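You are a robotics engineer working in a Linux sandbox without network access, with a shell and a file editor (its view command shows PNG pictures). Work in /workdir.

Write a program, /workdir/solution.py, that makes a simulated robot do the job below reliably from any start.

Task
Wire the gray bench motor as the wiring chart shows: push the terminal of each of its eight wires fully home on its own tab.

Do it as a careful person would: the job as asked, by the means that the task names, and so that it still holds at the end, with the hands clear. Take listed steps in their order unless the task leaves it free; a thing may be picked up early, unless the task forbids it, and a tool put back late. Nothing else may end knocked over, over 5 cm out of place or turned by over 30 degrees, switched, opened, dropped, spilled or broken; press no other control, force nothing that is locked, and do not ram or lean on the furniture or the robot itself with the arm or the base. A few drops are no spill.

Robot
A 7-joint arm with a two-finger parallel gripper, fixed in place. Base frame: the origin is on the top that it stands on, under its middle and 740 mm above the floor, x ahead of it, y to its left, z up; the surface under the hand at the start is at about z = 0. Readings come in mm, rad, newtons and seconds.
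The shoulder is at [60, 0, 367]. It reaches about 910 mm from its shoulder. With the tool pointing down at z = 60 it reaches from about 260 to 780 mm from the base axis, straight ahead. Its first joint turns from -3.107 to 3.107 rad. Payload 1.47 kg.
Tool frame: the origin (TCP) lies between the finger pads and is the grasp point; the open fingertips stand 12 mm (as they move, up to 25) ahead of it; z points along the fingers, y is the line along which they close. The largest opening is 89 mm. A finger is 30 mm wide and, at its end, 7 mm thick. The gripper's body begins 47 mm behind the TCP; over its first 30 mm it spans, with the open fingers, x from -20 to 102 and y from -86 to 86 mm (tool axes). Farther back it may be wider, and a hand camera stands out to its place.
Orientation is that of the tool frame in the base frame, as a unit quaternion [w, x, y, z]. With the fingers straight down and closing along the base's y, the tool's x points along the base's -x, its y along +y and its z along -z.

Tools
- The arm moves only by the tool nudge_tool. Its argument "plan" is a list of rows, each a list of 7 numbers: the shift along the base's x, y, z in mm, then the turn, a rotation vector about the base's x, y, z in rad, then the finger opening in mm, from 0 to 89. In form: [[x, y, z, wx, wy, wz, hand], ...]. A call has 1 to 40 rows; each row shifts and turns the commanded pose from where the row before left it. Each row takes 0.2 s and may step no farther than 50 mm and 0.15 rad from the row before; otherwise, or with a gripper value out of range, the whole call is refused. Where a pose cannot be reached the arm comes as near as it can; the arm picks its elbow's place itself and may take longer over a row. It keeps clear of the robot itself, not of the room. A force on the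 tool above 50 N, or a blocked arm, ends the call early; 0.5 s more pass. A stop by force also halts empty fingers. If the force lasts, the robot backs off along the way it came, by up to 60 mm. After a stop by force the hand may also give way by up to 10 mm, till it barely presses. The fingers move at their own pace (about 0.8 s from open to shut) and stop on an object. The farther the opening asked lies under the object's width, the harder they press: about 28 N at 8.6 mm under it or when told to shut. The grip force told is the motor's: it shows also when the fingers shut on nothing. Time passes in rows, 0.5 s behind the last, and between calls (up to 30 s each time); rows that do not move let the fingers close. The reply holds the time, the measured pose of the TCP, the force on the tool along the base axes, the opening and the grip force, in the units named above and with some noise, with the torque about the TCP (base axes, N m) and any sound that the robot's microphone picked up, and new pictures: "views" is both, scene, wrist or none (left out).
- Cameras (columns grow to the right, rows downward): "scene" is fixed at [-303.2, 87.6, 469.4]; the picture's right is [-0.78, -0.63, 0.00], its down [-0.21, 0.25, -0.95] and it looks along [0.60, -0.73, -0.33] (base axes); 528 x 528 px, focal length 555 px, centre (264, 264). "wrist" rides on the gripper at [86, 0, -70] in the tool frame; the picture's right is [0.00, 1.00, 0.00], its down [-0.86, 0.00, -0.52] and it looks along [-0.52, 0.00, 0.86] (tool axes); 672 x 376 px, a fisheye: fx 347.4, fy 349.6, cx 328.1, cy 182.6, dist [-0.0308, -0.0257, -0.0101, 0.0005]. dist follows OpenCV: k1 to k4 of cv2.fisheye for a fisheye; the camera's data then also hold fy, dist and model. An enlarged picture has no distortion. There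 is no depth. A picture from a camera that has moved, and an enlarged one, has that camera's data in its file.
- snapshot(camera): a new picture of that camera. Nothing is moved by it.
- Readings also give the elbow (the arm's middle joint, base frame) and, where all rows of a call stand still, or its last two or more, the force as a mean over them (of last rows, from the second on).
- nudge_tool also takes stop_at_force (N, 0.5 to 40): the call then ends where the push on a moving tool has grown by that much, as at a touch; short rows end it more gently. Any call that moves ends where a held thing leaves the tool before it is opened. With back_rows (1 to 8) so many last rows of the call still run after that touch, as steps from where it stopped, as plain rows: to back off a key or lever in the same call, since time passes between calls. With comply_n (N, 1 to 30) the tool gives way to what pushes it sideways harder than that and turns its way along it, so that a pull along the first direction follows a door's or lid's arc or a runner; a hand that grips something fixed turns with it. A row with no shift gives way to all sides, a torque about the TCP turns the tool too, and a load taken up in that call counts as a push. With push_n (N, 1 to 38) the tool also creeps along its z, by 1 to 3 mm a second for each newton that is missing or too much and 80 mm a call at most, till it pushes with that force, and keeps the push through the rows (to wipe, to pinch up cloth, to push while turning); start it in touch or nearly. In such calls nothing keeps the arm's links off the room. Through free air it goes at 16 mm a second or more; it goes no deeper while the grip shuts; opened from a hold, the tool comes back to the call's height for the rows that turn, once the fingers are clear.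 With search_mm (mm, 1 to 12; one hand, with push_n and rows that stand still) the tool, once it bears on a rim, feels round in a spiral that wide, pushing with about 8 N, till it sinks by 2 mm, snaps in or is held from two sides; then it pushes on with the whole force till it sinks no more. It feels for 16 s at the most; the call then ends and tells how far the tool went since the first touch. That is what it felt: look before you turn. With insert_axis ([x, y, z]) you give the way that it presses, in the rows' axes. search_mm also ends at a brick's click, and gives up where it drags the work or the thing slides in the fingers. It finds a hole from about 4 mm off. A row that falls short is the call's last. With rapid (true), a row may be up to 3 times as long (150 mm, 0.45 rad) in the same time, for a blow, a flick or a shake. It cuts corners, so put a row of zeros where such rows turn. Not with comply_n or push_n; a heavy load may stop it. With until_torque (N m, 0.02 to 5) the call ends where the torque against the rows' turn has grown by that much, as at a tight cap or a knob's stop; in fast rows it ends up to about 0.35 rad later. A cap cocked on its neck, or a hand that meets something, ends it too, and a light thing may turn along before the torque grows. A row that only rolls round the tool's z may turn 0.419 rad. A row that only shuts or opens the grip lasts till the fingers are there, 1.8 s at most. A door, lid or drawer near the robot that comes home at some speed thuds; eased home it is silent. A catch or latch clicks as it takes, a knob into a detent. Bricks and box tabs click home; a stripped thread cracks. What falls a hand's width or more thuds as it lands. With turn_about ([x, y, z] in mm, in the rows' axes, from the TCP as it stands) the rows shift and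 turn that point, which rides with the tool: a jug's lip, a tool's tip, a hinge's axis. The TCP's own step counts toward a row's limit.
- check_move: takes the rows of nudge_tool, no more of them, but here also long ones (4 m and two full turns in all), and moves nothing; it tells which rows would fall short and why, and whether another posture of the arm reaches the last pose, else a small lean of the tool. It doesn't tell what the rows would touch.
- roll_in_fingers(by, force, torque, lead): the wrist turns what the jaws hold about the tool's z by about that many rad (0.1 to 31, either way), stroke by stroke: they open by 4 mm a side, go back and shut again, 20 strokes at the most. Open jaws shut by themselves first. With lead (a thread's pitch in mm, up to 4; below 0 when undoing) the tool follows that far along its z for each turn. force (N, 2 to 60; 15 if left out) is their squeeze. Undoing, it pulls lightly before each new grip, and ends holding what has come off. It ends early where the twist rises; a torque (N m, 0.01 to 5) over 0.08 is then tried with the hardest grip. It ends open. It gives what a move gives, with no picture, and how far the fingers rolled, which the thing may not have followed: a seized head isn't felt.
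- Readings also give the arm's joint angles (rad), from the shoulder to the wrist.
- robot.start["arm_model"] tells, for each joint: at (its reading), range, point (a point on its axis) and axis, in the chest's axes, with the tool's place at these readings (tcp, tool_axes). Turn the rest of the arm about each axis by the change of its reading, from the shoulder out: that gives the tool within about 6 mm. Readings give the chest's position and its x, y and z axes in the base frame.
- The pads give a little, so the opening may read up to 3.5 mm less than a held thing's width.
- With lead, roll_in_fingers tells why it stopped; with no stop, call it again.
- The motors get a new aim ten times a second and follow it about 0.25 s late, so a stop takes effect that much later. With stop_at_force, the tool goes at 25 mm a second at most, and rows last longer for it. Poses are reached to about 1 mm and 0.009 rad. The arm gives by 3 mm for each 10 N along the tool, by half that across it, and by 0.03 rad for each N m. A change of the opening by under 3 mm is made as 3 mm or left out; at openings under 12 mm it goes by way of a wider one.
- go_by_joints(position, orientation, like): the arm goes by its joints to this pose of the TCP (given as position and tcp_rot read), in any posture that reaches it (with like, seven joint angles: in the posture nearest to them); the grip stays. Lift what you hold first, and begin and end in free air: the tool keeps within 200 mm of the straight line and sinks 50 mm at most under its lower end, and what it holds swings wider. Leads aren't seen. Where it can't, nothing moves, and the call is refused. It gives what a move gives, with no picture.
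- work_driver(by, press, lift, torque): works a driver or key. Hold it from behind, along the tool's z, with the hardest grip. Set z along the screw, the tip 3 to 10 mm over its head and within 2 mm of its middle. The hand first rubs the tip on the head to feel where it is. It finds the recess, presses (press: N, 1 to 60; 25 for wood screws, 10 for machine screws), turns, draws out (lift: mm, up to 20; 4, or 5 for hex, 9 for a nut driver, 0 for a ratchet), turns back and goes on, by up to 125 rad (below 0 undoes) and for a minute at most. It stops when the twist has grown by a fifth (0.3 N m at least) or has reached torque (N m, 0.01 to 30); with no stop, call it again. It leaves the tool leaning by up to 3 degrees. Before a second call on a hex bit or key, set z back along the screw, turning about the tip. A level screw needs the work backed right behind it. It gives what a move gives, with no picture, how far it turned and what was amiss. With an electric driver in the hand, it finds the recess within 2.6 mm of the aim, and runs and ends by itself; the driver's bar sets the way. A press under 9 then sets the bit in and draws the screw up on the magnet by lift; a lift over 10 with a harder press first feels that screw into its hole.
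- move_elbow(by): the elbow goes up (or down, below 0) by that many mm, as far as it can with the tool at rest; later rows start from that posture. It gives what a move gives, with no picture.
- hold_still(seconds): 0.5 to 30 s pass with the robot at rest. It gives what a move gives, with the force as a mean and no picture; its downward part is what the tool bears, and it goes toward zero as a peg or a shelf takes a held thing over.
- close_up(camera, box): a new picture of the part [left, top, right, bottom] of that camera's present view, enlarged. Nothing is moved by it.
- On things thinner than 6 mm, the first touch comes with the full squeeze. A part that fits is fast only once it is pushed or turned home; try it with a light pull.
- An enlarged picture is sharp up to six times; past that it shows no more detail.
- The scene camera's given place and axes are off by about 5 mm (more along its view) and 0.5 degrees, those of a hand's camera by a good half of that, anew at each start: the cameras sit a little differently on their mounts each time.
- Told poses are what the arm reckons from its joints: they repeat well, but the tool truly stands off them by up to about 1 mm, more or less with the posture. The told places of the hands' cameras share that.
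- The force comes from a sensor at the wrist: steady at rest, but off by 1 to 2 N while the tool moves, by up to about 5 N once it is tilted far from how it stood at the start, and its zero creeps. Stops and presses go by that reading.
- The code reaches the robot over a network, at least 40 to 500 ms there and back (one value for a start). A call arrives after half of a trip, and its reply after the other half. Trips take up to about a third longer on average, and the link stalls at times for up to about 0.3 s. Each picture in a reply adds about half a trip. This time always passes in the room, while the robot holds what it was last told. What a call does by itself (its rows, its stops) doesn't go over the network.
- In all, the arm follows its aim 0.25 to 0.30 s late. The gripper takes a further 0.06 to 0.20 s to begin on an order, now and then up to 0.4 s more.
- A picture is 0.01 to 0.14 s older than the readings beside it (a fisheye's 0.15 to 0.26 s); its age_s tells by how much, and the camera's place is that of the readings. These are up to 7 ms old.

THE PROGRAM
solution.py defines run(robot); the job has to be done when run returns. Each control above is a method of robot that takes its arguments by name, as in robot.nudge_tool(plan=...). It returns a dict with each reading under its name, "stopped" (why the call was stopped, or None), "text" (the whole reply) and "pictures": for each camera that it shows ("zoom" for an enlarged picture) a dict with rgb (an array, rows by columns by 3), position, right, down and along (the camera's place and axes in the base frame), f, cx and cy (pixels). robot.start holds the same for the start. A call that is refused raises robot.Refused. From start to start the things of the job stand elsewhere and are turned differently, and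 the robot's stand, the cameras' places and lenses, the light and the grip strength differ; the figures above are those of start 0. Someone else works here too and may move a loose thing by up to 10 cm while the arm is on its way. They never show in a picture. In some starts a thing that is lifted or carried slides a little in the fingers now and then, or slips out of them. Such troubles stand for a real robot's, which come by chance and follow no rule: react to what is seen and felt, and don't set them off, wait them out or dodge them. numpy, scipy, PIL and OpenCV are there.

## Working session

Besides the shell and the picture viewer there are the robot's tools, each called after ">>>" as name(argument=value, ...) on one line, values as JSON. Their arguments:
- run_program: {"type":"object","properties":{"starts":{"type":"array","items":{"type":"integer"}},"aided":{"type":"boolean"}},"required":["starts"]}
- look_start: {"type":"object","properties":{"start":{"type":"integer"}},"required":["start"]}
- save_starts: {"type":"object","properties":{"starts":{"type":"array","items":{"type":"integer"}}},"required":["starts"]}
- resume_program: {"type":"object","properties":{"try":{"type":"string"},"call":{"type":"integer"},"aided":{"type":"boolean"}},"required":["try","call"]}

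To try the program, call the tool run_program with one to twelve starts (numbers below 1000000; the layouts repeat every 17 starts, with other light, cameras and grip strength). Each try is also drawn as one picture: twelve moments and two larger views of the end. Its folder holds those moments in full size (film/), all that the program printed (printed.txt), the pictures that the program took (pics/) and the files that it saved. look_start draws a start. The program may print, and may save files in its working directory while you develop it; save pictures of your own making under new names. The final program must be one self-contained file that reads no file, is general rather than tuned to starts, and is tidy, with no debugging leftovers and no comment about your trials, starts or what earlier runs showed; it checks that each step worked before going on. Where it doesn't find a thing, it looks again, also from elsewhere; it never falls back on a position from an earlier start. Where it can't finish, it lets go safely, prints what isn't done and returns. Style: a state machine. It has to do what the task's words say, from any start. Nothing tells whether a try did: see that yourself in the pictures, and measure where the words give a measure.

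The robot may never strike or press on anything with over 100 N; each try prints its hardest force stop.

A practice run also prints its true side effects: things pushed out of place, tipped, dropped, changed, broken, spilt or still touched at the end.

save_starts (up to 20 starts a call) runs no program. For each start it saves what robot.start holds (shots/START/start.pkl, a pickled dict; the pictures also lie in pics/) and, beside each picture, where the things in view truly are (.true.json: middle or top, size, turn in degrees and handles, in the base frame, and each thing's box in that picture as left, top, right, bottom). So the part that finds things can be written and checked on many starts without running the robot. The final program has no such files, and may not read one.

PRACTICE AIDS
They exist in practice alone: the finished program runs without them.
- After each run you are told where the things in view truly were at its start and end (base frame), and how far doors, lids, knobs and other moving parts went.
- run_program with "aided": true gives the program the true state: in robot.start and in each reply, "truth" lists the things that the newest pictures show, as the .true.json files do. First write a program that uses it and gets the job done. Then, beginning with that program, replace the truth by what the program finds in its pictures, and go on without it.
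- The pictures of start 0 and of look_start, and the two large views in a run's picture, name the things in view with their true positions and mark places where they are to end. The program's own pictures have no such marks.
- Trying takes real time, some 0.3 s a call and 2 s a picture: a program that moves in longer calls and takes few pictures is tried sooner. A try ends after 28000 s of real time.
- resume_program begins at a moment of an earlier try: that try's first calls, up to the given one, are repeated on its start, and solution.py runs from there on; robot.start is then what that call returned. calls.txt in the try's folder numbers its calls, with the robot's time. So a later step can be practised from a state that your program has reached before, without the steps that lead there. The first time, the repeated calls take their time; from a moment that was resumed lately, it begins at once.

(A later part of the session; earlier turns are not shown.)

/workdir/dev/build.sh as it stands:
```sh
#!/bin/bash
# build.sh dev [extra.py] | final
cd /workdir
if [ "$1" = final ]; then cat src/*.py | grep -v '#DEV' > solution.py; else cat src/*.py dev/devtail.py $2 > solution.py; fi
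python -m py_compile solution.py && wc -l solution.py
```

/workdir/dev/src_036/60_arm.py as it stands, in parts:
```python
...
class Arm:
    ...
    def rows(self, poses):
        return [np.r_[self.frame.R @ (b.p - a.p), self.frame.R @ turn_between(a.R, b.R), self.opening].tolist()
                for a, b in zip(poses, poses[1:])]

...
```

>>> run_program(starts=[200,201,202,203,204,205,206,207,208,209,210,211], aided=true)

```text
start 200: the program ran to its end; ended at 968 s after 529 calls; force stops 0; side effects: none; picture: runs/042_start200/film.png
truly, at the start (base frame, mm): white motor wire middle [275.0, -340.0, 12.0]; white spade terminal middle [255.0, -385.0, 3.0], turned -180.0 degrees; black motor wire middle [246.0, -323.0, 9.0]; black spade terminal middle [186.0, -380.0, 3.0], turned 175.0 degrees; green motor wire middle [213.0, -314.0, 8.0]; green spade terminal middle [120.0, -386.0, 3.0], turned -172.0 degrees; red motor wire middle [278.0, -553.0, 14.0]; red spade terminal middle [257.0, -519.0, 3.0], turned 4.0 degrees; orange motor wire middle [265.0, -574.0, 10.0]; orange spade terminal middle [226.0, -538.0, 3.0], turned -3.0 degrees; brown motor wire middle [248.0, -588.0, 8.0]; brown spade terminal middle [194.0, -537.0, 3.0], turned 1.0 degrees; blue motor wire middle [232.0, -584.0, 7.0]; blue spade terminal middle [174.0, -494.0, 3.0], turned -1.0 degrees; yellow motor wire middle [208.0, -607.0, 6.0]; yellow spade terminal middle [115.0, -517.0, 3.0], turned -1.0 degrees
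truly, at the end (base frame, mm): white motor wire middle [260.0, -396.0, 63.0]; white spade terminal middle [296.0, -428.0, 98.0], turned -90.0 degrees; black motor wire middle [253.0, -369.0, 46.0]; black spade terminal middle [296.0, -398.0, 98.0], turned -90.0 degrees; green motor wire middle [244.0, -414.0, 38.0]; green spade terminal middle [296.0, -490.0, 98.0], turned -90.0 degrees; red motor wire middle [265.0, -500.0, 42.0]; red spade terminal middle [296.0, -471.0, 56.0], turned -90.0 degrees; orange motor wire middle [256.0, -527.0, 34.0]; orange spade terminal middle [296.0, -501.0, 56.0], turned -90.0 degrees; brown motor wire middle [247.0, -491.0, 24.0]; brown spade terminal middle [296.0, -441.0, 56.0], turned -90.0 degrees; blue motor wire middle [244.0, -522.0, 35.0]; blue spade terminal middle [296.0, -458.0, 98.0], turned -90.0 degrees; yellow motor wire middle [228.0, -497.0, 17.0]; yellow spade terminal middle [296.0, -411.0, 56.0], turned -90.0 degrees
All eight terminals are home.

start 201: the program ran to its end; ended at 956 s after 553 calls; force stops 0; side effects: none; picture: runs/042_start201/film.png
truly, at the start (base frame, mm): white motor wire middle [330.0, -341.0, 12.0]; white spade terminal middle [325.0, -389.0, 3.0], turned -180.0 degrees; black motor wire middle [298.0, -331.0, 9.0]; black spade terminal middle [253.0, -400.0, 3.0], turned -175.0 degrees; green motor wire middle [277.0, -312.0, 8.0]; green spade terminal middle [212.0, -394.0, 3.0], turned -179.0 degrees; red motor wire middle [318.0, -538.0, 13.0]; red spade terminal middle [311.0, -494.0, 3.0], turned -8.0 degrees; orange motor wire middle [312.0, -564.0, 10.0]; orange spade terminal middle [281.0, -514.0, 3.0], turned -3.0 degrees; brown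 motor wire middle [294.0, -571.0, 8.0]; brown spade terminal middle [248.0, -500.0, 3.0], turned 5.0 degrees; blue motor wire middle [278.0, -598.0, 7.0]; blue spade terminal middle [217.0, -527.0, 3.0], turned -2.0 degrees; yellow motor wire middle [263.0, -622.0, 6.0]; yellow spade terminal middle [184.0, -547.0, 3.0], turned -5.0 degrees
truly, at the end (base frame, mm): white motor wire middle [311.0, -399.0, 60.0]; white spade terminal middle [346.0, -428.0, 98.0], turned -90.0 degrees; black motor wire middle [303.0, -369.0, 45.0]; black spade terminal middle [346.0, -398.0, 98.0], turned -90.0 degrees; green motor wire middle [293.0, -420.0, 37.0]; green spade terminal middle [346.0, -490.0, 98.0], turned -90.0 degrees; red motor wire middle [315.0, -500.0, 40.0]; red spade terminal middle [346.0, -471.0, 56.0], turned -90.0 degrees; orange motor wire middle [306.0, -525.0, 31.0]; orange spade terminal middle [346.0, -501.0, 56.0], turned -90.0 degrees; brown motor wire middle [297.0, -495.0, 23.0]; brown spade terminal middle [346.0, -441.0, 56.0], turned -90.0 degrees; blue motor wire middle [297.0, -524.0, 37.0]; blue spade terminal middle [346.0, -458.0, 98.0], turned -90.0 degrees; yellow motor wire middle [282.0, -499.0, 16.0]; yellow spade terminal middle [346.0, -411.0, 56.0], turned -90.0 degrees
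The step set_down did not work: stopped in row 11: the held thing left the tool; the commanded pose is now the measured one
The step set_down did not work: stopped in row 13: the held thing left the tool; the commanded pose is now the measured one
All eight terminals are home.

start 202: the program ran to its end; ended at 981 s after 543 calls; force stops 0; side effects: none; picture: runs/042_start202/film.png
truly, at the start (base frame, mm): white motor wire middle [319.0, -406.0, 12.0]; white spade terminal middle [313.0, -465.0, 3.0], turned -174.0 degrees; black motor wire middle [292.0, -382.0, 9.0]; black spade terminal middle [239.0, -449.0, 3.0], turned -178.0 degrees; green motor wire middle [266.0, -374.0, 7.0]; green spade terminal middle [191.0, -461.0, 3.0], turned -175.0 degrees; red motor wire middle [341.0, -612.0, 21.0]; red spade terminal middle [335.0, -584.0, 3.0], turned 0.0 degrees; orange motor wire middle [314.0, -611.0, 10.0]; orange spade terminal middle [280.0, -557.0, 3.0], turned 5.0 degrees; brown motor wire middle [294.0, -618.0, 8.0]; brown spade terminal middle [249.0, -544.0, 3.0], turned 0.0 degrees; blue motor wire middle [281.0, -655.0, 7.0]; blue spade terminal middle [222.0, -593.0, 3.0], turned 3.0 degrees; yellow motor wire middle [253.0, -637.0, 7.0]; yellow spade terminal middle [183.0, -527.0, 3.0], turned 2.0 degrees
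truly, at the end (base frame, mm): white motor wire middle [311.0, -448.0, 59.0]; white spade terminal middle [346.0, -478.0, 98.0], turned -90.0 degrees; black motor wire middle [303.0, -419.0, 45.0]; black spade terminal middle [346.0, -448.0, 98.0], turned -90.0 degrees; green motor wire middle [294.0, -467.0, 37.0]; green spade terminal middle [346.0, -540.0, 98.0], turned -90.0 degrees; red motor wire middle [317.0, -550.0, 47.0]; red spade terminal middle [346.0, -521.0, 56.0], turned -90.0 degrees; orange motor wire middle [309.0, -579.0, 28.0]; orange spade terminal middle [346.0, -551.0, 56.0], turned -90.0 degrees; brown motor wire middle [300.0, -548.0, 23.0]; brown spade terminal middle [346.0, -491.0, 56.0], turned -90.0 degrees; blue motor wire middle [304.0, -576.0, 37.0]; blue spade terminal middle [346.0, -508.0, 98.0], turned -90.0 degrees; yellow motor wire middle [289.0, -558.0, 15.0]; yellow spade terminal middle [346.0, -461.0, 56.0], turned -90.0 degrees
All eight terminals are home.

start 203: the program ran to its end; ended at 885 s after 526 calls; force stops 0; side effects: none; picture: runs/042_start203/film.png
truly, at the start (base frame, mm): white motor wire middle [282.0, -393.0, 12.0]; white spade terminal middle [272.0, -442.0, 3.0], turned 176.0 degrees; black motor wire middle [250.0, -372.0, 9.0]; black spade terminal middle [199.0, -431.0, 3.0], turned 177.0 degrees; green motor wire middle [224.0, -368.0, 8.0]; green spade terminal middle [152.0, -454.0, 3.0], turned -179.0 degrees; red motor wire middle [272.0, -578.0, 12.0]; red spade terminal middle [276.0, -530.0, 3.0], turned 4.0 degrees; orange motor wire middle [259.0, -607.0, 10.0]; orange spade terminal middle [233.0, -550.0, 3.0], turned -6.0 degrees; brown motor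 wire middle [248.0, -635.0, 8.0]; brown spade terminal middle [203.0, -579.0, 3.0], turned -4.0 degrees; blue motor wire middle [231.0, -634.0, 7.0]; blue spade terminal middle [174.0, -546.0, 3.0], turned 4.0 degrees; yellow motor wire middle [210.0, -657.0, 6.0]; yellow spade terminal middle [128.0, -567.0, 3.0], turned -8.0 degrees
truly, at the end (base frame, mm): white motor wire middle [261.0, -448.0, 59.0]; white spade terminal middle [296.0, -478.0, 98.0], turned -90.0 degrees; black motor wire middle [252.0, -420.0, 47.0]; black spade terminal middle [296.0, -448.0, 98.0], turned -90.0 degrees; green motor wire middle [243.0, -467.0, 38.0]; green spade terminal middle [296.0, -540.0, 98.0], turned -90.0 degrees; red motor wire middle [267.0, -550.0, 37.0]; red spade terminal middle [296.0, -521.0, 56.0], turned -90.0 degrees; orange motor wire middle [257.0, -571.0, 27.0]; orange spade terminal middle [296.0, -551.0, 56.0], turned -90.0 degrees; brown motor wire middle [248.0, -548.0, 24.0]; brown spade terminal middle [296.0, -491.0, 56.0], turned -90.0 degrees; blue motor wire middle [244.0, -569.0, 35.0]; blue spade terminal middle [296.0, -508.0, 98.0], turned -90.0 degrees; yellow motor wire middle [228.0, -545.0, 17.0]; yellow spade terminal middle [296.0, -461.0, 56.0], turned -90.0 degrees
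All eight terminals are home.

start 204: the program ran to its end; ended at 801 s after 472 calls; force stops 0; side effects: none; picture: runs/042_start204/film.png
truly, at the start (base frame, mm): white motor wire middle [225.0, -399.0, 12.0]; white spade terminal middle [210.0, -454.0, 3.0], turned 175.0 degrees; black motor wire middle [198.0, -386.0, 9.0]; black spade terminal middle [158.0, -458.0, 3.0], turned -179.0 degrees; green motor wire middle [160.0, -368.0, 8.0]; green spade terminal middle [70.0, -444.0, 3.0], turned 180.0 degrees; red motor wire middle [234.0, -612.0, 17.0]; red spade terminal middle [210.0, -589.0, 3.0], turned 0.0 degrees; orange motor wire middle [209.0, -605.0, 10.0]; orange spade terminal middle [176.0, -545.0, 3.0], turned -1.0 degrees; brown motor wire middle [192.0, -615.0, 8.0]; brown spade terminal middle [145.0, -538.0, 3.0], turned 6.0 degrees; blue motor wire middle [184.0, -657.0, 7.0]; blue spade terminal middle [123.0, -596.0, 3.0], turned 8.0 degrees; yellow motor wire middle [161.0, -667.0, 6.0]; yellow spade terminal middle [72.0, -587.0, 3.0], turned 7.0 degrees
truly, at the end (base frame, mm): white motor wire middle [212.0, -449.0, 58.0]; white spade terminal middle [246.0, -478.0, 98.0], turned -90.0 degrees; black motor wire middle [203.0, -422.0, 43.0]; black spade terminal middle [246.0, -448.0, 98.0], turned -90.0 degrees; green motor wire middle [193.0, -467.0, 40.0]; green spade terminal middle [246.0, -540.0, 98.0], turned -90.0 degrees; red motor wire middle [218.0, -548.0, 43.0]; red spade terminal middle [246.0, -521.0, 56.0], turned -90.0 degrees; orange motor wire middle [208.0, -574.0, 28.0]; orange spade terminal middle [246.0, -551.0, 56.0], turned -90.0 degrees; brown motor wire middle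 [200.0, -551.0, 22.0]; brown spade terminal middle [246.0, -491.0, 56.0], turned -90.0 degrees; blue motor wire middle [193.0, -563.0, 37.0]; blue spade terminal middle [246.0, -508.0, 98.0], turned -90.0 degrees; yellow motor wire middle [177.0, -541.0, 16.0]; yellow spade terminal middle [246.0, -461.0, 56.0], turned -90.0 degrees
All eight terminals are home.

start 205: the program ran to its end; ended at 823 s after 503 calls; force stops 0; side effects: none; picture: runs/042_start205/film.png
truly, at the start (base frame, mm): white motor wire middle [323.0, -388.0, 12.0]; white spade terminal middle [294.0, -432.0, 3.0], turned 176.0 degrees; black motor wire middle [305.0, -372.0, 9.0]; black spade terminal middle [263.0, -431.0, 3.0], turned 178.0 degrees; green motor wire middle [266.0, -381.0, 8.0]; green spade terminal middle [190.0, -475.0, 3.0], turned 176.0 degrees; red motor wire middle [339.0, -614.0, 19.0]; red spade terminal middle [314.0, -597.0, 3.0], turned 7.0 degrees; orange motor wire middle [317.0, -619.0, 10.0]; orange spade terminal middle [285.0, -575.0, 3.0], turned 0.0 degrees; brown motor wire middle [297.0, -629.0, 8.0]; brown spade terminal middle [249.0, -565.0, 3.0], turned 2.0 degrees; blue motor wire middle [279.0, -653.0, 7.0]; blue spade terminal middle [219.0, -589.0, 3.0], turned -5.0 degrees; yellow motor wire middle [262.0, -652.0, 6.0]; yellow spade terminal middle [175.0, -553.0, 3.0], turned 2.0 degrees
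truly, at the end (base frame, mm): white motor wire middle [310.0, -446.0, 63.0]; white spade terminal middle [346.0, -478.0, 98.0], turned -90.0 degrees; black motor wire middle [301.0, -422.0, 46.0]; black spade terminal middle [346.0, -448.0, 98.0], turned -90.0 degrees; green motor wire middle [293.0, -467.0, 38.0]; green spade terminal middle [346.0, -540.0, 98.0], turned -90.0 degrees; red motor wire middle [315.0, -555.0, 45.0]; red spade terminal middle [346.0, -521.0, 56.0], turned -90.0 degrees; orange motor wire middle [305.0, -575.0, 35.0]; orange spade terminal middle [346.0, -551.0, 56.0], turned -90.0 degrees; brown motor wire middle [297.0, -543.0, 23.0]; brown spade terminal middle [346.0, -491.0, 56.0], turned -90.0 degrees; blue motor wire middle [294.0, -566.0, 36.0]; blue spade terminal middle [346.0, -508.0, 98.0], turned -90.0 degrees; yellow motor wire middle [277.0, -548.0, 17.0]; yellow spade terminal middle [346.0, -461.0, 56.0], turned -90.0 degrees
All eight terminals are home.

start 206: the program ran to its end; ended at 891 s after 530 calls; force stops 0; side effects: none; picture: runs/042_start206/film.png
truly, at the start (base frame, mm): white motor wire middle [447.0, 273.0, 12.0]; white spade terminal middle [500.0, 259.0, 3.0], turned -88.0 degrees; black motor wire middle [428.0, 248.0, 9.0]; black spade terminal middle [493.0, 202.0, 3.0], turned -88.0 degrees; green motor wire middle [405.0, 218.0, 8.0]; green spade terminal middle [471.0, 128.0, 3.0], turned -90.0 degrees; red motor wire middle [637.0, 274.0, 13.0]; red spade terminal middle [592.0, 271.0, 3.0], turned 97.0 degrees; orange motor wire middle [676.0, 265.0, 10.0]; orange spade terminal middle [646.0, 226.0, 3.0], turned 89.0 degrees; brown motor wire middle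 [661.0, 240.0, 9.0]; brown spade terminal middle [582.0, 200.0, 3.0], turned 87.0 degrees; blue motor wire middle [703.0, 233.0, 7.0]; blue spade terminal middle [636.0, 178.0, 3.0], turned 90.0 degrees; yellow motor wire middle [695.0, 220.0, 6.0]; yellow spade terminal middle [585.0, 160.0, 3.0], turned 98.0 degrees
truly, at the end (base frame, mm): white motor wire middle [497.0, 260.0, 60.0]; white spade terminal middle [528.0, 295.0, 98.0], turned 0.0 degrees; black motor wire middle [470.0, 252.0, 45.0]; black spade terminal middle [498.0, 295.0, 98.0], turned 0.0 degrees; green motor wire middle [518.0, 243.0, 38.0]; green spade terminal middle [590.0, 295.0, 98.0], turned 0.0 degrees; red motor wire middle [599.0, 267.0, 37.0]; red spade terminal middle [571.0, 295.0, 56.0], turned 0.0 degrees; orange motor wire middle [625.0, 256.0, 32.0]; orange spade terminal middle [601.0, 295.0, 56.0], turned 0.0 degrees; brown motor wire middle [598.0, 248.0, 24.0]; brown spade terminal middle [541.0, 295.0, 56.0], turned 0.0 degrees; blue motor wire middle [615.0, 243.0, 37.0]; blue spade terminal middle [558.0, 295.0, 98.0], turned 0.0 degrees; yellow motor wire middle [598.0, 226.0, 17.0]; yellow spade terminal middle [511.0, 295.0, 56.0], turned 0.0 degrees
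All eight terminals are home.

start 207: the program ran to its end; ended at 918 s after 517 calls; force stops 0; side effects: none; picture: runs/042_start207/film.png
truly, at the start (base frame, mm): white motor wire middle [322.0, -443.0, 12.0]; white spade terminal middle [299.0, -493.0, 3.0], turned 179.0 degrees; black motor wire middle [298.0, -415.0, 9.0]; black spade terminal middle [243.0, -461.0, 3.0], turned -173.0 degrees; green motor wire middle [272.0, -396.0, 8.0]; green spade terminal middle [189.0, -453.0, 3.0], turned -173.0 degrees; red motor wire middle [329.0, -663.0, 16.0]; red spade terminal middle [302.0, -644.0, 3.0], turned 4.0 degrees; orange motor wire middle [312.0, -655.0, 10.0]; orange spade terminal middle [288.0, -595.0, 3.0], turned -8.0 degrees; brown motor wire middle [300.0, -694.0, 8.0]; brown spade terminal middle [247.0, -652.0, 3.0], turned 5.0 degrees; blue motor wire middle [279.0, -681.0, 8.0]; blue spade terminal middle [229.0, -589.0, 3.0], turned -3.0 degrees; yellow motor wire middle [255.0, -709.0, 6.0]; yellow spade terminal middle [152.0, -624.0, 3.0], turned 3.0 degrees
truly, at the end (base frame, mm): white motor wire middle [310.0, -496.0, 61.0]; white spade terminal middle [346.0, -528.0, 98.0], turned -90.0 degrees; black motor wire middle [302.0, -465.0, 50.0]; black spade terminal middle [346.0, -498.0, 98.0], turned -90.0 degrees; green motor wire middle [293.0, -518.0, 39.0]; green spade terminal middle [346.0, -590.0, 98.0], turned -90.0 degrees; red motor wire middle [316.0, -601.0, 45.0]; red spade terminal middle [346.0, -571.0, 56.0], turned -90.0 degrees; orange motor wire middle [309.0, -624.0, 25.0]; orange spade terminal middle [346.0, -601.0, 56.0], turned -90.0 degrees; brown motor wire middle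 [296.0, -595.0, 30.0]; brown spade terminal middle [346.0, -541.0, 56.0], turned -90.0 degrees; blue motor wire middle [295.0, -620.0, 36.0]; blue spade terminal middle [346.0, -558.0, 98.0], turned -90.0 degrees; yellow motor wire middle [279.0, -598.0, 17.0]; yellow spade terminal middle [346.0, -511.0, 56.0], turned -90.0 degrees
All eight terminals are home.

start 208: the program ran to its end; ended at 975 s after 556 calls; force stops 0; side effects: none; picture: runs/042_start208/film.png
truly, at the start (base frame, mm): white motor wire middle [258.0, -361.0, 12.0]; white spade terminal middle [231.0, -422.0, 3.0], turned 178.0 degrees; black motor wire middle [252.0, -317.0, 9.0]; black spade terminal middle [208.0, -370.0, 3.0], turned -173.0 degrees; green motor wire middle [226.0, -306.0, 8.0]; green spade terminal middle [159.0, -380.0, 3.0], turned 179.0 degrees; red motor wire middle [293.0, -564.0, 22.0]; red spade terminal middle [284.0, -538.0, 3.0], turned 4.0 degrees; orange motor wire middle [260.0, -549.0, 10.0]; orange spade terminal middle [227.0, -483.0, 3.0], turned -6.0 degrees; brown motor wire middle [250.0, -587.0, 8.0]; brown spade terminal middle [208.0, -535.0, 3.0], turned 2.0 degrees; blue motor wire middle [230.0, -589.0, 7.0]; blue spade terminal middle [166.0, -504.0, 3.0], turned 4.0 degrees; yellow motor wire middle [203.0, -600.0, 6.0]; yellow spade terminal middle [104.0, -506.0, 3.0], turned -2.0 degrees
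truly, at the end (base frame, mm): white motor wire middle [261.0, -398.0, 58.0]; white spade terminal middle [296.0, -428.0, 98.0], turned -90.0 degrees; black motor wire middle [251.0, -368.0, 50.0]; black spade terminal middle [296.0, -398.0, 98.0], turned -90.0 degrees; green motor wire middle [243.0, -424.0, 37.0]; green spade terminal middle [296.0, -490.0, 98.0], turned -90.0 degrees; red motor wire middle [267.0, -499.0, 44.0]; red spade terminal middle [296.0, -471.0, 56.0], turned -90.0 degrees; orange motor wire middle [264.0, -531.0, 24.0]; orange spade terminal middle [296.0, -501.0, 56.0], turned -90.0 degrees; brown motor wire middle [246.0, -497.0, 30.0]; brown spade terminal middle [296.0, -441.0, 56.0], turned -90.0 degrees; blue motor wire middle [248.0, -523.0, 36.0]; blue spade terminal middle [296.0, -458.0, 98.0], turned -90.0 degrees; yellow motor wire middle [232.0, -500.0, 16.0]; yellow spade terminal middle [296.0, -411.0, 56.0], turned -90.0 degrees
All eight terminals are home.

start 209: the program ran to its end; ended at 799 s after 435 calls; force stops 0; side effects: none; picture: runs/042_start209/film.png
truly, at the start (base frame, mm): white motor wire middle [320.0, -346.0, 12.0]; white spade terminal middle [301.0, -397.0, 3.0], turned -174.0 degrees; black motor wire middle [296.0, -340.0, 9.0]; black spade terminal middle [258.0, -416.0, 3.0], turned -178.0 degrees; green motor wire middle [276.0, -297.0, 8.0]; green spade terminal middle [196.0, -358.0, 3.0], turned 173.0 degrees; red motor wire middle [324.0, -562.0, 16.0]; red spade terminal middle [300.0, -552.0, 3.0], turned -6.0 degrees; orange motor wire middle [317.0, -559.0, 10.0]; orange spade terminal middle [278.0, -502.0, 3.0], turned 5.0 degrees; brown motor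 wire middle [298.0, -587.0, 9.0]; brown spade terminal middle [246.0, -533.0, 3.0], turned -2.0 degrees; blue motor wire middle [278.0, -596.0, 7.0]; blue spade terminal middle [217.0, -522.0, 3.0], turned 2.0 degrees; yellow motor wire middle [260.0, -597.0, 6.0]; yellow spade terminal middle [179.0, -495.0, 3.0], turned -7.0 degrees
truly, at the end (base frame, mm): white motor wire middle [310.0, -397.0, 60.0]; white spade terminal middle [346.0, -428.0, 98.0], turned -90.0 degrees; black motor wire middle [303.0, -373.0, 43.0]; black spade terminal middle [346.0, -398.0, 98.0], turned -90.0 degrees; green motor wire middle [293.0, -423.0, 38.0]; green spade terminal middle [346.0, -490.0, 98.0], turned -90.0 degrees; red motor wire middle [315.0, -496.0, 47.0]; red spade terminal middle [346.0, -471.0, 56.0], turned -90.0 degrees; orange motor wire middle [311.0, -530.0, 25.0]; orange spade terminal middle [346.0, -501.0, 56.0], turned -90.0 degrees; brown motor wire middle [295.0, -500.0, 30.0]; brown spade terminal middle [346.0, -441.0, 56.0], turned -90.0 degrees; blue motor wire middle [294.0, -519.0, 37.0]; blue spade terminal middle [346.0, -458.0, 98.0], turned -90.0 degrees; yellow motor wire middle [278.0, -499.0, 17.0]; yellow spade terminal middle [346.0, -411.0, 56.0], turned -90.0 degrees
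All eight terminals are home.

start 210: the program ran to its end; ended at 918 s after 570 calls; force stops 0; side effects: none; picture: runs/042_start210/film.png
truly, at the start (base frame, mm): white motor wire middle [324.0, -380.0, 12.0]; white spade terminal middle [305.0, -408.0, 3.0], turned -175.0 degrees; black motor wire middle [312.0, -386.0, 10.0]; black spade terminal middle [279.0, -466.0, 3.0], turned 174.0 degrees; green motor wire middle [269.0, -366.0, 8.0]; green spade terminal middle [175.0, -440.0, 3.0], turned -174.0 degrees; red motor wire middle [326.0, -598.0, 14.0]; red spade terminal middle [312.0, -559.0, 3.0], turned 6.0 degrees; orange motor wire middle [317.0, -627.0, 10.0]; orange spade terminal middle [282.0, -598.0, 3.0], turned -2.0 degrees; brown motor wire middle [307.0, -624.0, 8.0]; brown spade terminal middle [280.0, -552.0, 3.0], turned -5.0 degrees; blue motor wire middle [283.0, -630.0, 7.0]; blue spade terminal middle [231.0, -538.0, 3.0], turned 2.0 degrees; yellow motor wire middle [254.0, -642.0, 6.0]; yellow spade terminal middle [163.0, -539.0, 3.0], turned -3.0 degrees
truly, at the end (base frame, mm): white motor wire middle [310.0, -452.0, 67.0]; white spade terminal middle [346.0, -478.0, 98.0], turned -90.0 degrees; black motor wire middle [305.0, -424.0, 38.0]; black spade terminal middle [346.0, -448.0, 98.0], turned -90.0 degrees; green motor wire middle [296.0, -455.0, 40.0]; green spade terminal middle [346.0, -540.0, 98.0], turned -90.0 degrees; red motor wire middle [316.0, -549.0, 38.0]; red spade terminal middle [346.0, -521.0, 56.0], turned -90.0 degrees; orange motor wire middle [306.0, -574.0, 37.0]; orange spade terminal middle [346.0, -551.0, 56.0], turned -90.0 degrees; brown motor wire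 middle [297.0, -545.0, 23.0]; brown spade terminal middle [346.0, -491.0, 56.0], turned -90.0 degrees; blue motor wire middle [296.0, -572.0, 36.0]; blue spade terminal middle [346.0, -508.0, 98.0], turned -90.0 degrees; yellow motor wire middle [279.0, -549.0, 17.0]; yellow spade terminal middle [346.0, -461.0, 56.0], turned -90.0 degrees
All eight terminals are home.

start 211: the program ran to its end; ended at 844 s after 444 calls; force stops 0; side effects: none; picture: runs/042_start211/film.png
truly, at the start (base frame, mm): white motor wire middle [321.0, -382.0, 13.0]; white spade terminal middle [286.0, -415.0, 3.0], turned -177.0 degrees; black motor wire middle [302.0, -360.0, 9.0]; black spade terminal middle [249.0, -403.0, 3.0], turned 180.0 degrees; green motor wire middle [257.0, -383.0, 9.0]; green spade terminal middle [173.0, -475.0, 3.0], turned -179.0 degrees; red motor wire middle [328.0, -606.0, 15.0]; red spade terminal middle [306.0, -574.0, 3.0], turned -1.0 degrees; orange motor wire middle [309.0, -607.0, 10.0]; orange spade terminal middle [276.0, -550.0, 3.0], turned -4.0 degrees; brown motor wire middle [295.0, -626.0, 8.0]; brown spade terminal middle [246.0, -560.0, 3.0], turned 1.0 degrees; blue motor wire middle [279.0, -644.0, 7.0]; blue spade terminal middle [216.0, -567.0, 3.0], turned 3.0 degrees; yellow motor wire middle [257.0, -654.0, 6.0]; yellow spade terminal middle [168.0, -563.0, 3.0], turned -7.0 degrees
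truly, at the end (base frame, mm): white motor wire middle [310.0, -444.0, 66.0]; white spade terminal middle [346.0, -478.0, 98.0], turned -90.0 degrees; black motor wire middle [301.0, -420.0, 49.0]; black spade terminal middle [346.0, -448.0, 98.0], turned -90.0 degrees; green motor wire middle [294.0, -466.0, 38.0]; green spade terminal middle [346.0, -540.0, 98.0], turned -90.0 degrees; red motor wire middle [315.0, -550.0, 42.0]; red spade terminal middle [346.0, -521.0, 56.0], turned -90.0 degrees; orange motor wire middle [308.0, -577.0, 29.0]; orange spade terminal middle [346.0, -551.0, 56.0], turned -90.0 degrees; brown motor wire middle [297.0, -545.0, 23.0]; brown spade terminal middle [346.0, -491.0, 56.0], turned -90.0 degrees; blue motor wire middle [294.0, -569.0, 36.0]; blue spade terminal middle [346.0, -508.0, 98.0], turned -90.0 degrees; yellow motor wire middle [278.0, -546.0, 17.0]; yellow spade terminal middle [346.0, -461.0, 56.0], turned -90.0 degrees
All eight terminals are home.
```

```bash
cd /workdir; grep -B16 -A2 BLOCKED runs/042_start201/log.txt | cut -c1-190; for d in runs/042*; do echo $d $(grep -c '== reseat' $d/log.txt) reseat, $(grep -c BLOCKED $d/log.txt) blocked, $(grep -c '== set_down' $d/log.txt) setdown, $(grep -c '== push' $d/log.txt) push, $(grep -c '== approach' $d/log.txt) approach,  $(grep -c '== draw_out' $d/log.txt) draw; done
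```

```text
[55s c59] plan 5 lay elsewhere 200 ('ends', 71, 35.0, [10.2, -0.0, 23.9], [0.31, 0.01])
[55s c59] == approach 5
   c60 n5 w35 [-72.3  66.5 184.9] yaw1.4 tilt0.3 F [-0.1 -0.  -0.2] 34.7 0.0 j0.1,-0.0,0.7,2.1  
   c61 n20 w35 [-52.8  67.4  88.3] yaw1.1 tilt17.9 F [-0.   0.3 -0.2] 34.7 0.1 j0.4,0.5,0.3,1.5  
[67s c63] view 15
[67s c63] close look [-35.03  67.32   3.3 ] -90.1 [-0.62 -0.2  -0.  ] [0.95 0.89] free [-34.54  67.35   2.79] [-89.  -1.   1.] [0.94 0.93]
[67s c64] replan 5 False ('ends', 72, 35.0, [10.2, 0.0, 23.9], [0.31, -0.0])
[67s c64] == part_wires 5
   c65 n12 w35 [-36.2  66.8  40.9] yaw0.0 tilt17.9 F [ 0.1 -0.  -0.1] 34.7 0.1 j0.4,0.5,0.1,1.5  
[72s c65] == pick 5
   c67 n7 w35 [-32.6  67.5  28.8] yaw-0.0 tilt17.9 F [-0.5  0.3  1.8] 35.3 0.1 j0.4,0.5,0.1,1.5  
[75s c67] down [ 0.21  0.22 -0.44]
   c68 n1 w22 [-32.6  67.6  29.1] yaw-0.6 tilt17.9 F [-0.3  0.7  2.8] 27.5 14.9 j0.4,0.5,0.1,1.5  
[77s c68] == set_down 5
[77s c68] rest [-76.   78.    3.3] -103
   c70 n13 w22 [-73.1  76.7  40.1] yaw-11.1 tilt18.0 F [-0.3 -0.1 -0.4] 21.6 0.0 j0.5,0.6,-0.0,1.6  stopped in row 11: the held thing left the tool; the commanded pose is
[80s c70] BLOCKED stopped in row 11: the held thing left the tool; the commanded pose is now the measured one
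[80s c70] == let_go 5
   c71 n1 w22 [-73.1  76.6  40.1] yaw-11.0 tilt18.0 F [0.1 0.1 0. ] 21.6 0.1 j0.5,0.6,-0.0,1.6  
--
[144s c118] plan 2 lay elsewhere 230 ('ends', 68, 35.0, [10.2, 0.0, 23.9], [0.31, -0.05])
[144s c118] == approach 2
   c119 n4 w35 [-84.7 -31.6 184.8] yaw-8.9 tilt-0.1 F [-0.2 -0.1 -0.2] 35.3 0.0 j-0.2,0.1,0.8,2.1  
   c120 n20 w35 [-64.3 -35.3  89.1] yaw-8.7 tilt18.1 F [-0.   0.1 -0.2] 35.3 0.0 j0.1,0.6,0.4,1.6  
[155s c122] view 23
[155s c122] close look [-48.1  -37.67   3.29] 82.3 [-0.46  0.02 -0.  ] [0.94 0.91] free [-47.53 -37.73   2.69] [82. -1.  1.] [0.93 0.97]
[155s c123] replan 2 False ('ends', 64, 35.0, [9.8, 0.0, 23.9], [0.21, -0.03])
[155s c123] == part_wires 2
   c124 n12 w35 [-46.2 -37.6  40.3] yaw-7.8 tilt12.2 F [-0.   0.2 -0.1] 35.3 0.1 j0.0,0.5,0.4,1.7  
[160s c124] == pick 2
   c126 n7 w35 [-43.8 -38.6  28.4] yaw-7.9 tilt12.1 F [-1.5  0.8  2.7] 35.3 0.2 j0.0,0.4,0.4,1.8  
[163s c126] down [-0.29 -0.29 -0.31]
   c127 n1 w22 [-42.1 -38.1  29. ] yaw-7.9 tilt11.9 F [-0.2  0.9  3.3] 27.2 14.3 j0.0,0.4,0.4,1.8  
[165s c127] == set_down 2
[165s c127] rest [-82.    0.    3.3] 79
   c129 n15 w22 [-76.   -6.3  39.6] yaw-10.4 tilt11.8 F [-0.1 -0.1 -0.5] 21.6 0.1 j0.1,0.5,0.3,1.7  stopped in row 13: the held thing left the tool; the commanded pose is
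[169s c129] BLOCKED stopped in row 13: the held thing left the tool; the commanded pose is now the measured one
[169s c129] == let_go 2
   c130 n1 w22 [-75.9  -6.5  39.5] yaw-10.4 tilt11.8 F [-0.   0.1 -0.5] 21.6 0.1 j0.1,0.5,0.3,1.7  
runs/042_start200 0 reseat, 0 blocked, 3 setdown, 8 push, 11 approach, 0 draw
runs/042_start201 0 reseat, 2 blocked, 4 setdown, 8 push, 12 approach, 0 draw
runs/042_start202 0 reseat, 0 blocked, 3 setdown, 8 push, 11 approach, 0 draw
runs/042_start203 0 reseat, 0 blocked, 3 setdown, 8 push, 11 approach, 0 draw
runs/042_start204 0 reseat, 0 blocked, 1 setdown, 8 push, 9 approach, 0 draw
runs/042_start205 0 reseat, 0 blocked, 2 setdown, 8 push, 10 approach, 0 draw
runs/042_start206 0 reseat, 0 blocked, 3 setdown, 8 push, 11 approach, 0 draw
runs/042_start207 0 reseat, 0 blocked, 2 setdown, 8 push, 10 approach, 0 draw
runs/042_start208 0 reseat, 0 blocked, 3 setdown, 8 push, 12 approach, 0 draw
runs/042_start209 0 reseat, 0 blocked, 0 setdown, 8 push, 8 approach, 0 draw
runs/042_start210 0 reseat, 0 blocked, 4 setdown, 8 push, 12 approach, 0 draw
runs/042_start211 0 reseat, 0 blocked, 0 setdown, 8 push, 8 approach, 0 draw
```

```bash
cd /workdir; python - <<'E'
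import glob,re
n=0;rows=[]
for d in sorted(glob.glob('runs/02[4-6]*')+glob.glob('runs/03[68]*')+glob.glob('runs/042*')):
    L=open(d+'/log.txt').read().split('\n')
    for i,l in enumerate(L):
        if '== set_down' in l and ' w22 ' in L[i-1]:
            m=re.search(r'tilt(\S+) F \[.*?\] (\S+) (\S+)',L[i-1])
            j=next(k for k in range(i+1,len(L)) if '==' in L[k])
            m2=re.search(r'F \[.*?\] (\S+) (\S+)',[x for x in L[i:j] if x.startswith('   c')][-1])
            rows.append((d[5:],l.split()[-1],m.groups(),m2.groups(),'LOST' if any('left the tool' in x for x in L[i:j]) else ''))
for r in rows: print(*r)
E
```

```text
024_start19 5 ('11.9', '27.2', '16.3') ('27.2', '16.4') 
024_start19 2 ('18.1', '27.2', '16.8') ('27.2', '15.9') 
024_start21 2 ('30.2', '27.5', '11.7') ('27.5', '12.0') 
024_start29 2 ('17.9', '27.2', '13.8') ('27.2', '13.4') 
024_start31 5 ('17.8', '27.3', '13.3') ('27.3', '13.9') 
024_start31 2 ('12.2', '27.3', '12.3') ('27.3', '11.8') 
024_start33 5 ('18.1', '27.2', '15.9') ('27.2', '15.9') 
024_start33 2 ('24.0', '26.2', '15.2') ('26.9', '16.6') 
026_start28 5 ('18.3', '27.7', '16.4') ('27.7', '16.0') 
026_start28 5 ('2.9', '27.2', '16.7') ('27.2', '15.9') 
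026_start33 5 ('17.6', '27.5', '21.1') ('27.5', '21.2') 
026_start33 2 ('23.8', '27.5', '21.4') ('27.5', '21.5') 
026_start34 5 ('11.8', '28.1', '16.4') ('28.1', '16.3') 
026_start36 5 ('12.0', '27.6', '15.0') ('27.6', '14.7') 
026_start36 6 ('-3.8', '27.6', '13.3') ('27.6', '13.4') 
026_start36 2 ('18.1', '27.6', '14.1') ('27.6', '13.6') 
026_start40 2 ('17.7', '27.3', '16.5') ('27.3', '16.6') 
026_start43 5 ('17.9', '27.6', '19.0') ('27.6', '18.9') 
026_start43 2 ('23.9', '27.6', '21.4') ('27.6', '21.1') 
026_start44 5 ('24.5', '27.6', '16.6') ('27.6', '16.2') 
026_start45 5 ('18.5', '27.6', '16.5') ('27.6', '16.5') 
026_start45 5 ('2.8', '27.6', '16.6') ('27.6', '16.2') 
026_start49 5 ('17.5', '27.6', '14.2') ('27.6', '13.7') 
026_start49 2 ('29.8', '26.8', '12.7') ('21.6', '0.2') LOST
026_start49 2 ('30.2', '28.4', '16.4') ('28.4', '15.7') 
026_start50 5 ('18.1', '28.0', '16.3') ('28.0', '15.6') 
026_start50 2 ('24.0', '27.5', '16.0') ('27.5', '15.4') 
036_start100 5 ('18.2', '27.6', '22.2') ('27.6', '22.2') 
036_start100 2 ('29.8', '27.2', '22.0') ('27.2', '16.5') 
036_start101 5 ('18.0', '27.5', '16.4') ('27.5', '15.9') 
036_start101 2 ('24.0', '27.5', '15.6') ('27.5', '16.0') 
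036_start102 5 ('11.8', '27.5', '16.3') ('27.5', '15.4') 
036_start104 5 ('11.9', '27.5', '22.8') ('27.5', '23.0') 
036_start104 2 ('18.0', '27.5', '23.3') ('27.5', '22.7') 
036_start106 2 ('30.0', '28.1', '23.7') ('28.1', '22.9') 
036_start108 2 ('11.8', '27.3', '14.6') ('27.3', '14.2') 
036_start111 5 ('18.1', '27.3', '21.4') ('27.3', '21.7') 
036_start111 2 ('23.7', '27.7', '21.6') ('27.7', '21.4') 
038_start6715 5 ('12.0', '27.6', '16.7') ('27.6', '15.7') 
042_start200 2 ('12.0', '27.2', '13.7') ('27.2', '13.5') 
042_start201 5 ('17.9', '27.5', '14.9') ('21.6', '0.0') LOST
042_start201 2 ('11.9', '27.2', '14.3') ('21.6', '0.1') LOST
042_start202 5 ('17.7', '27.5', '20.6') ('27.5', '21.2') 
042_start202 2 ('24.5', '27.3', '17.0') ('27.3', '16.3') 
042_start202 2 ('12.3', '27.9', '20.9') ('27.9', '21.6') 
042_start203 5 ('18.0', '27.6', '16.5') ('27.6', '16.0') 
042_start203 2 ('23.9', '27.6', '16.1') ('27.6', '16.0') 
042_start204 5 ('12.1', '27.8', '21.1') ('27.8', '16.8') 
042_start205 2 ('17.8', '27.2', '16.1') ('27.2', '16.0') 
042_start206 5 ('12.1', '27.6', '16.6') ('27.6', '16.3') 
042_start206 2 ('18.1', '27.6', '16.9') ('27.6', '16.1') 
042_start208 2 ('30.2', '27.6', '16.0') ('27.6', '16.2') 
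042_start208 2 ('18.4', '28.1', '16.5') ('28.1', '16.1') 
042_start210 2 ('11.9', '27.3', '16.2') ('27.7', '15.7') 
```

```bash
cd /workdir; dev/build.sh final; cp solution.py dev/final_043.py; grep -c 'note(\|dev_\|DEV\|truth' solution.py; python -c "
import random
random.seed(5)
o=[]
for l in [8,9,10,11,12,0,7,14,2,4,6,15, 1,3,5,13,16,10,11,0,15,4,14,9]:
    o.append(random.randrange(1000,50000)*17+l)
print(o[:12]);print(o[12:])"
```

```text
1683 solution.py
0
[710982, 301589, 843431, 416443, 786245, 841313, 743434, 607526, 49302, 535759, 294463, 740042]
[74767, 191746, 143128, 431218, 539596, 291713, 441212, 622795, 130609, 656425, 294794, 31612]
```

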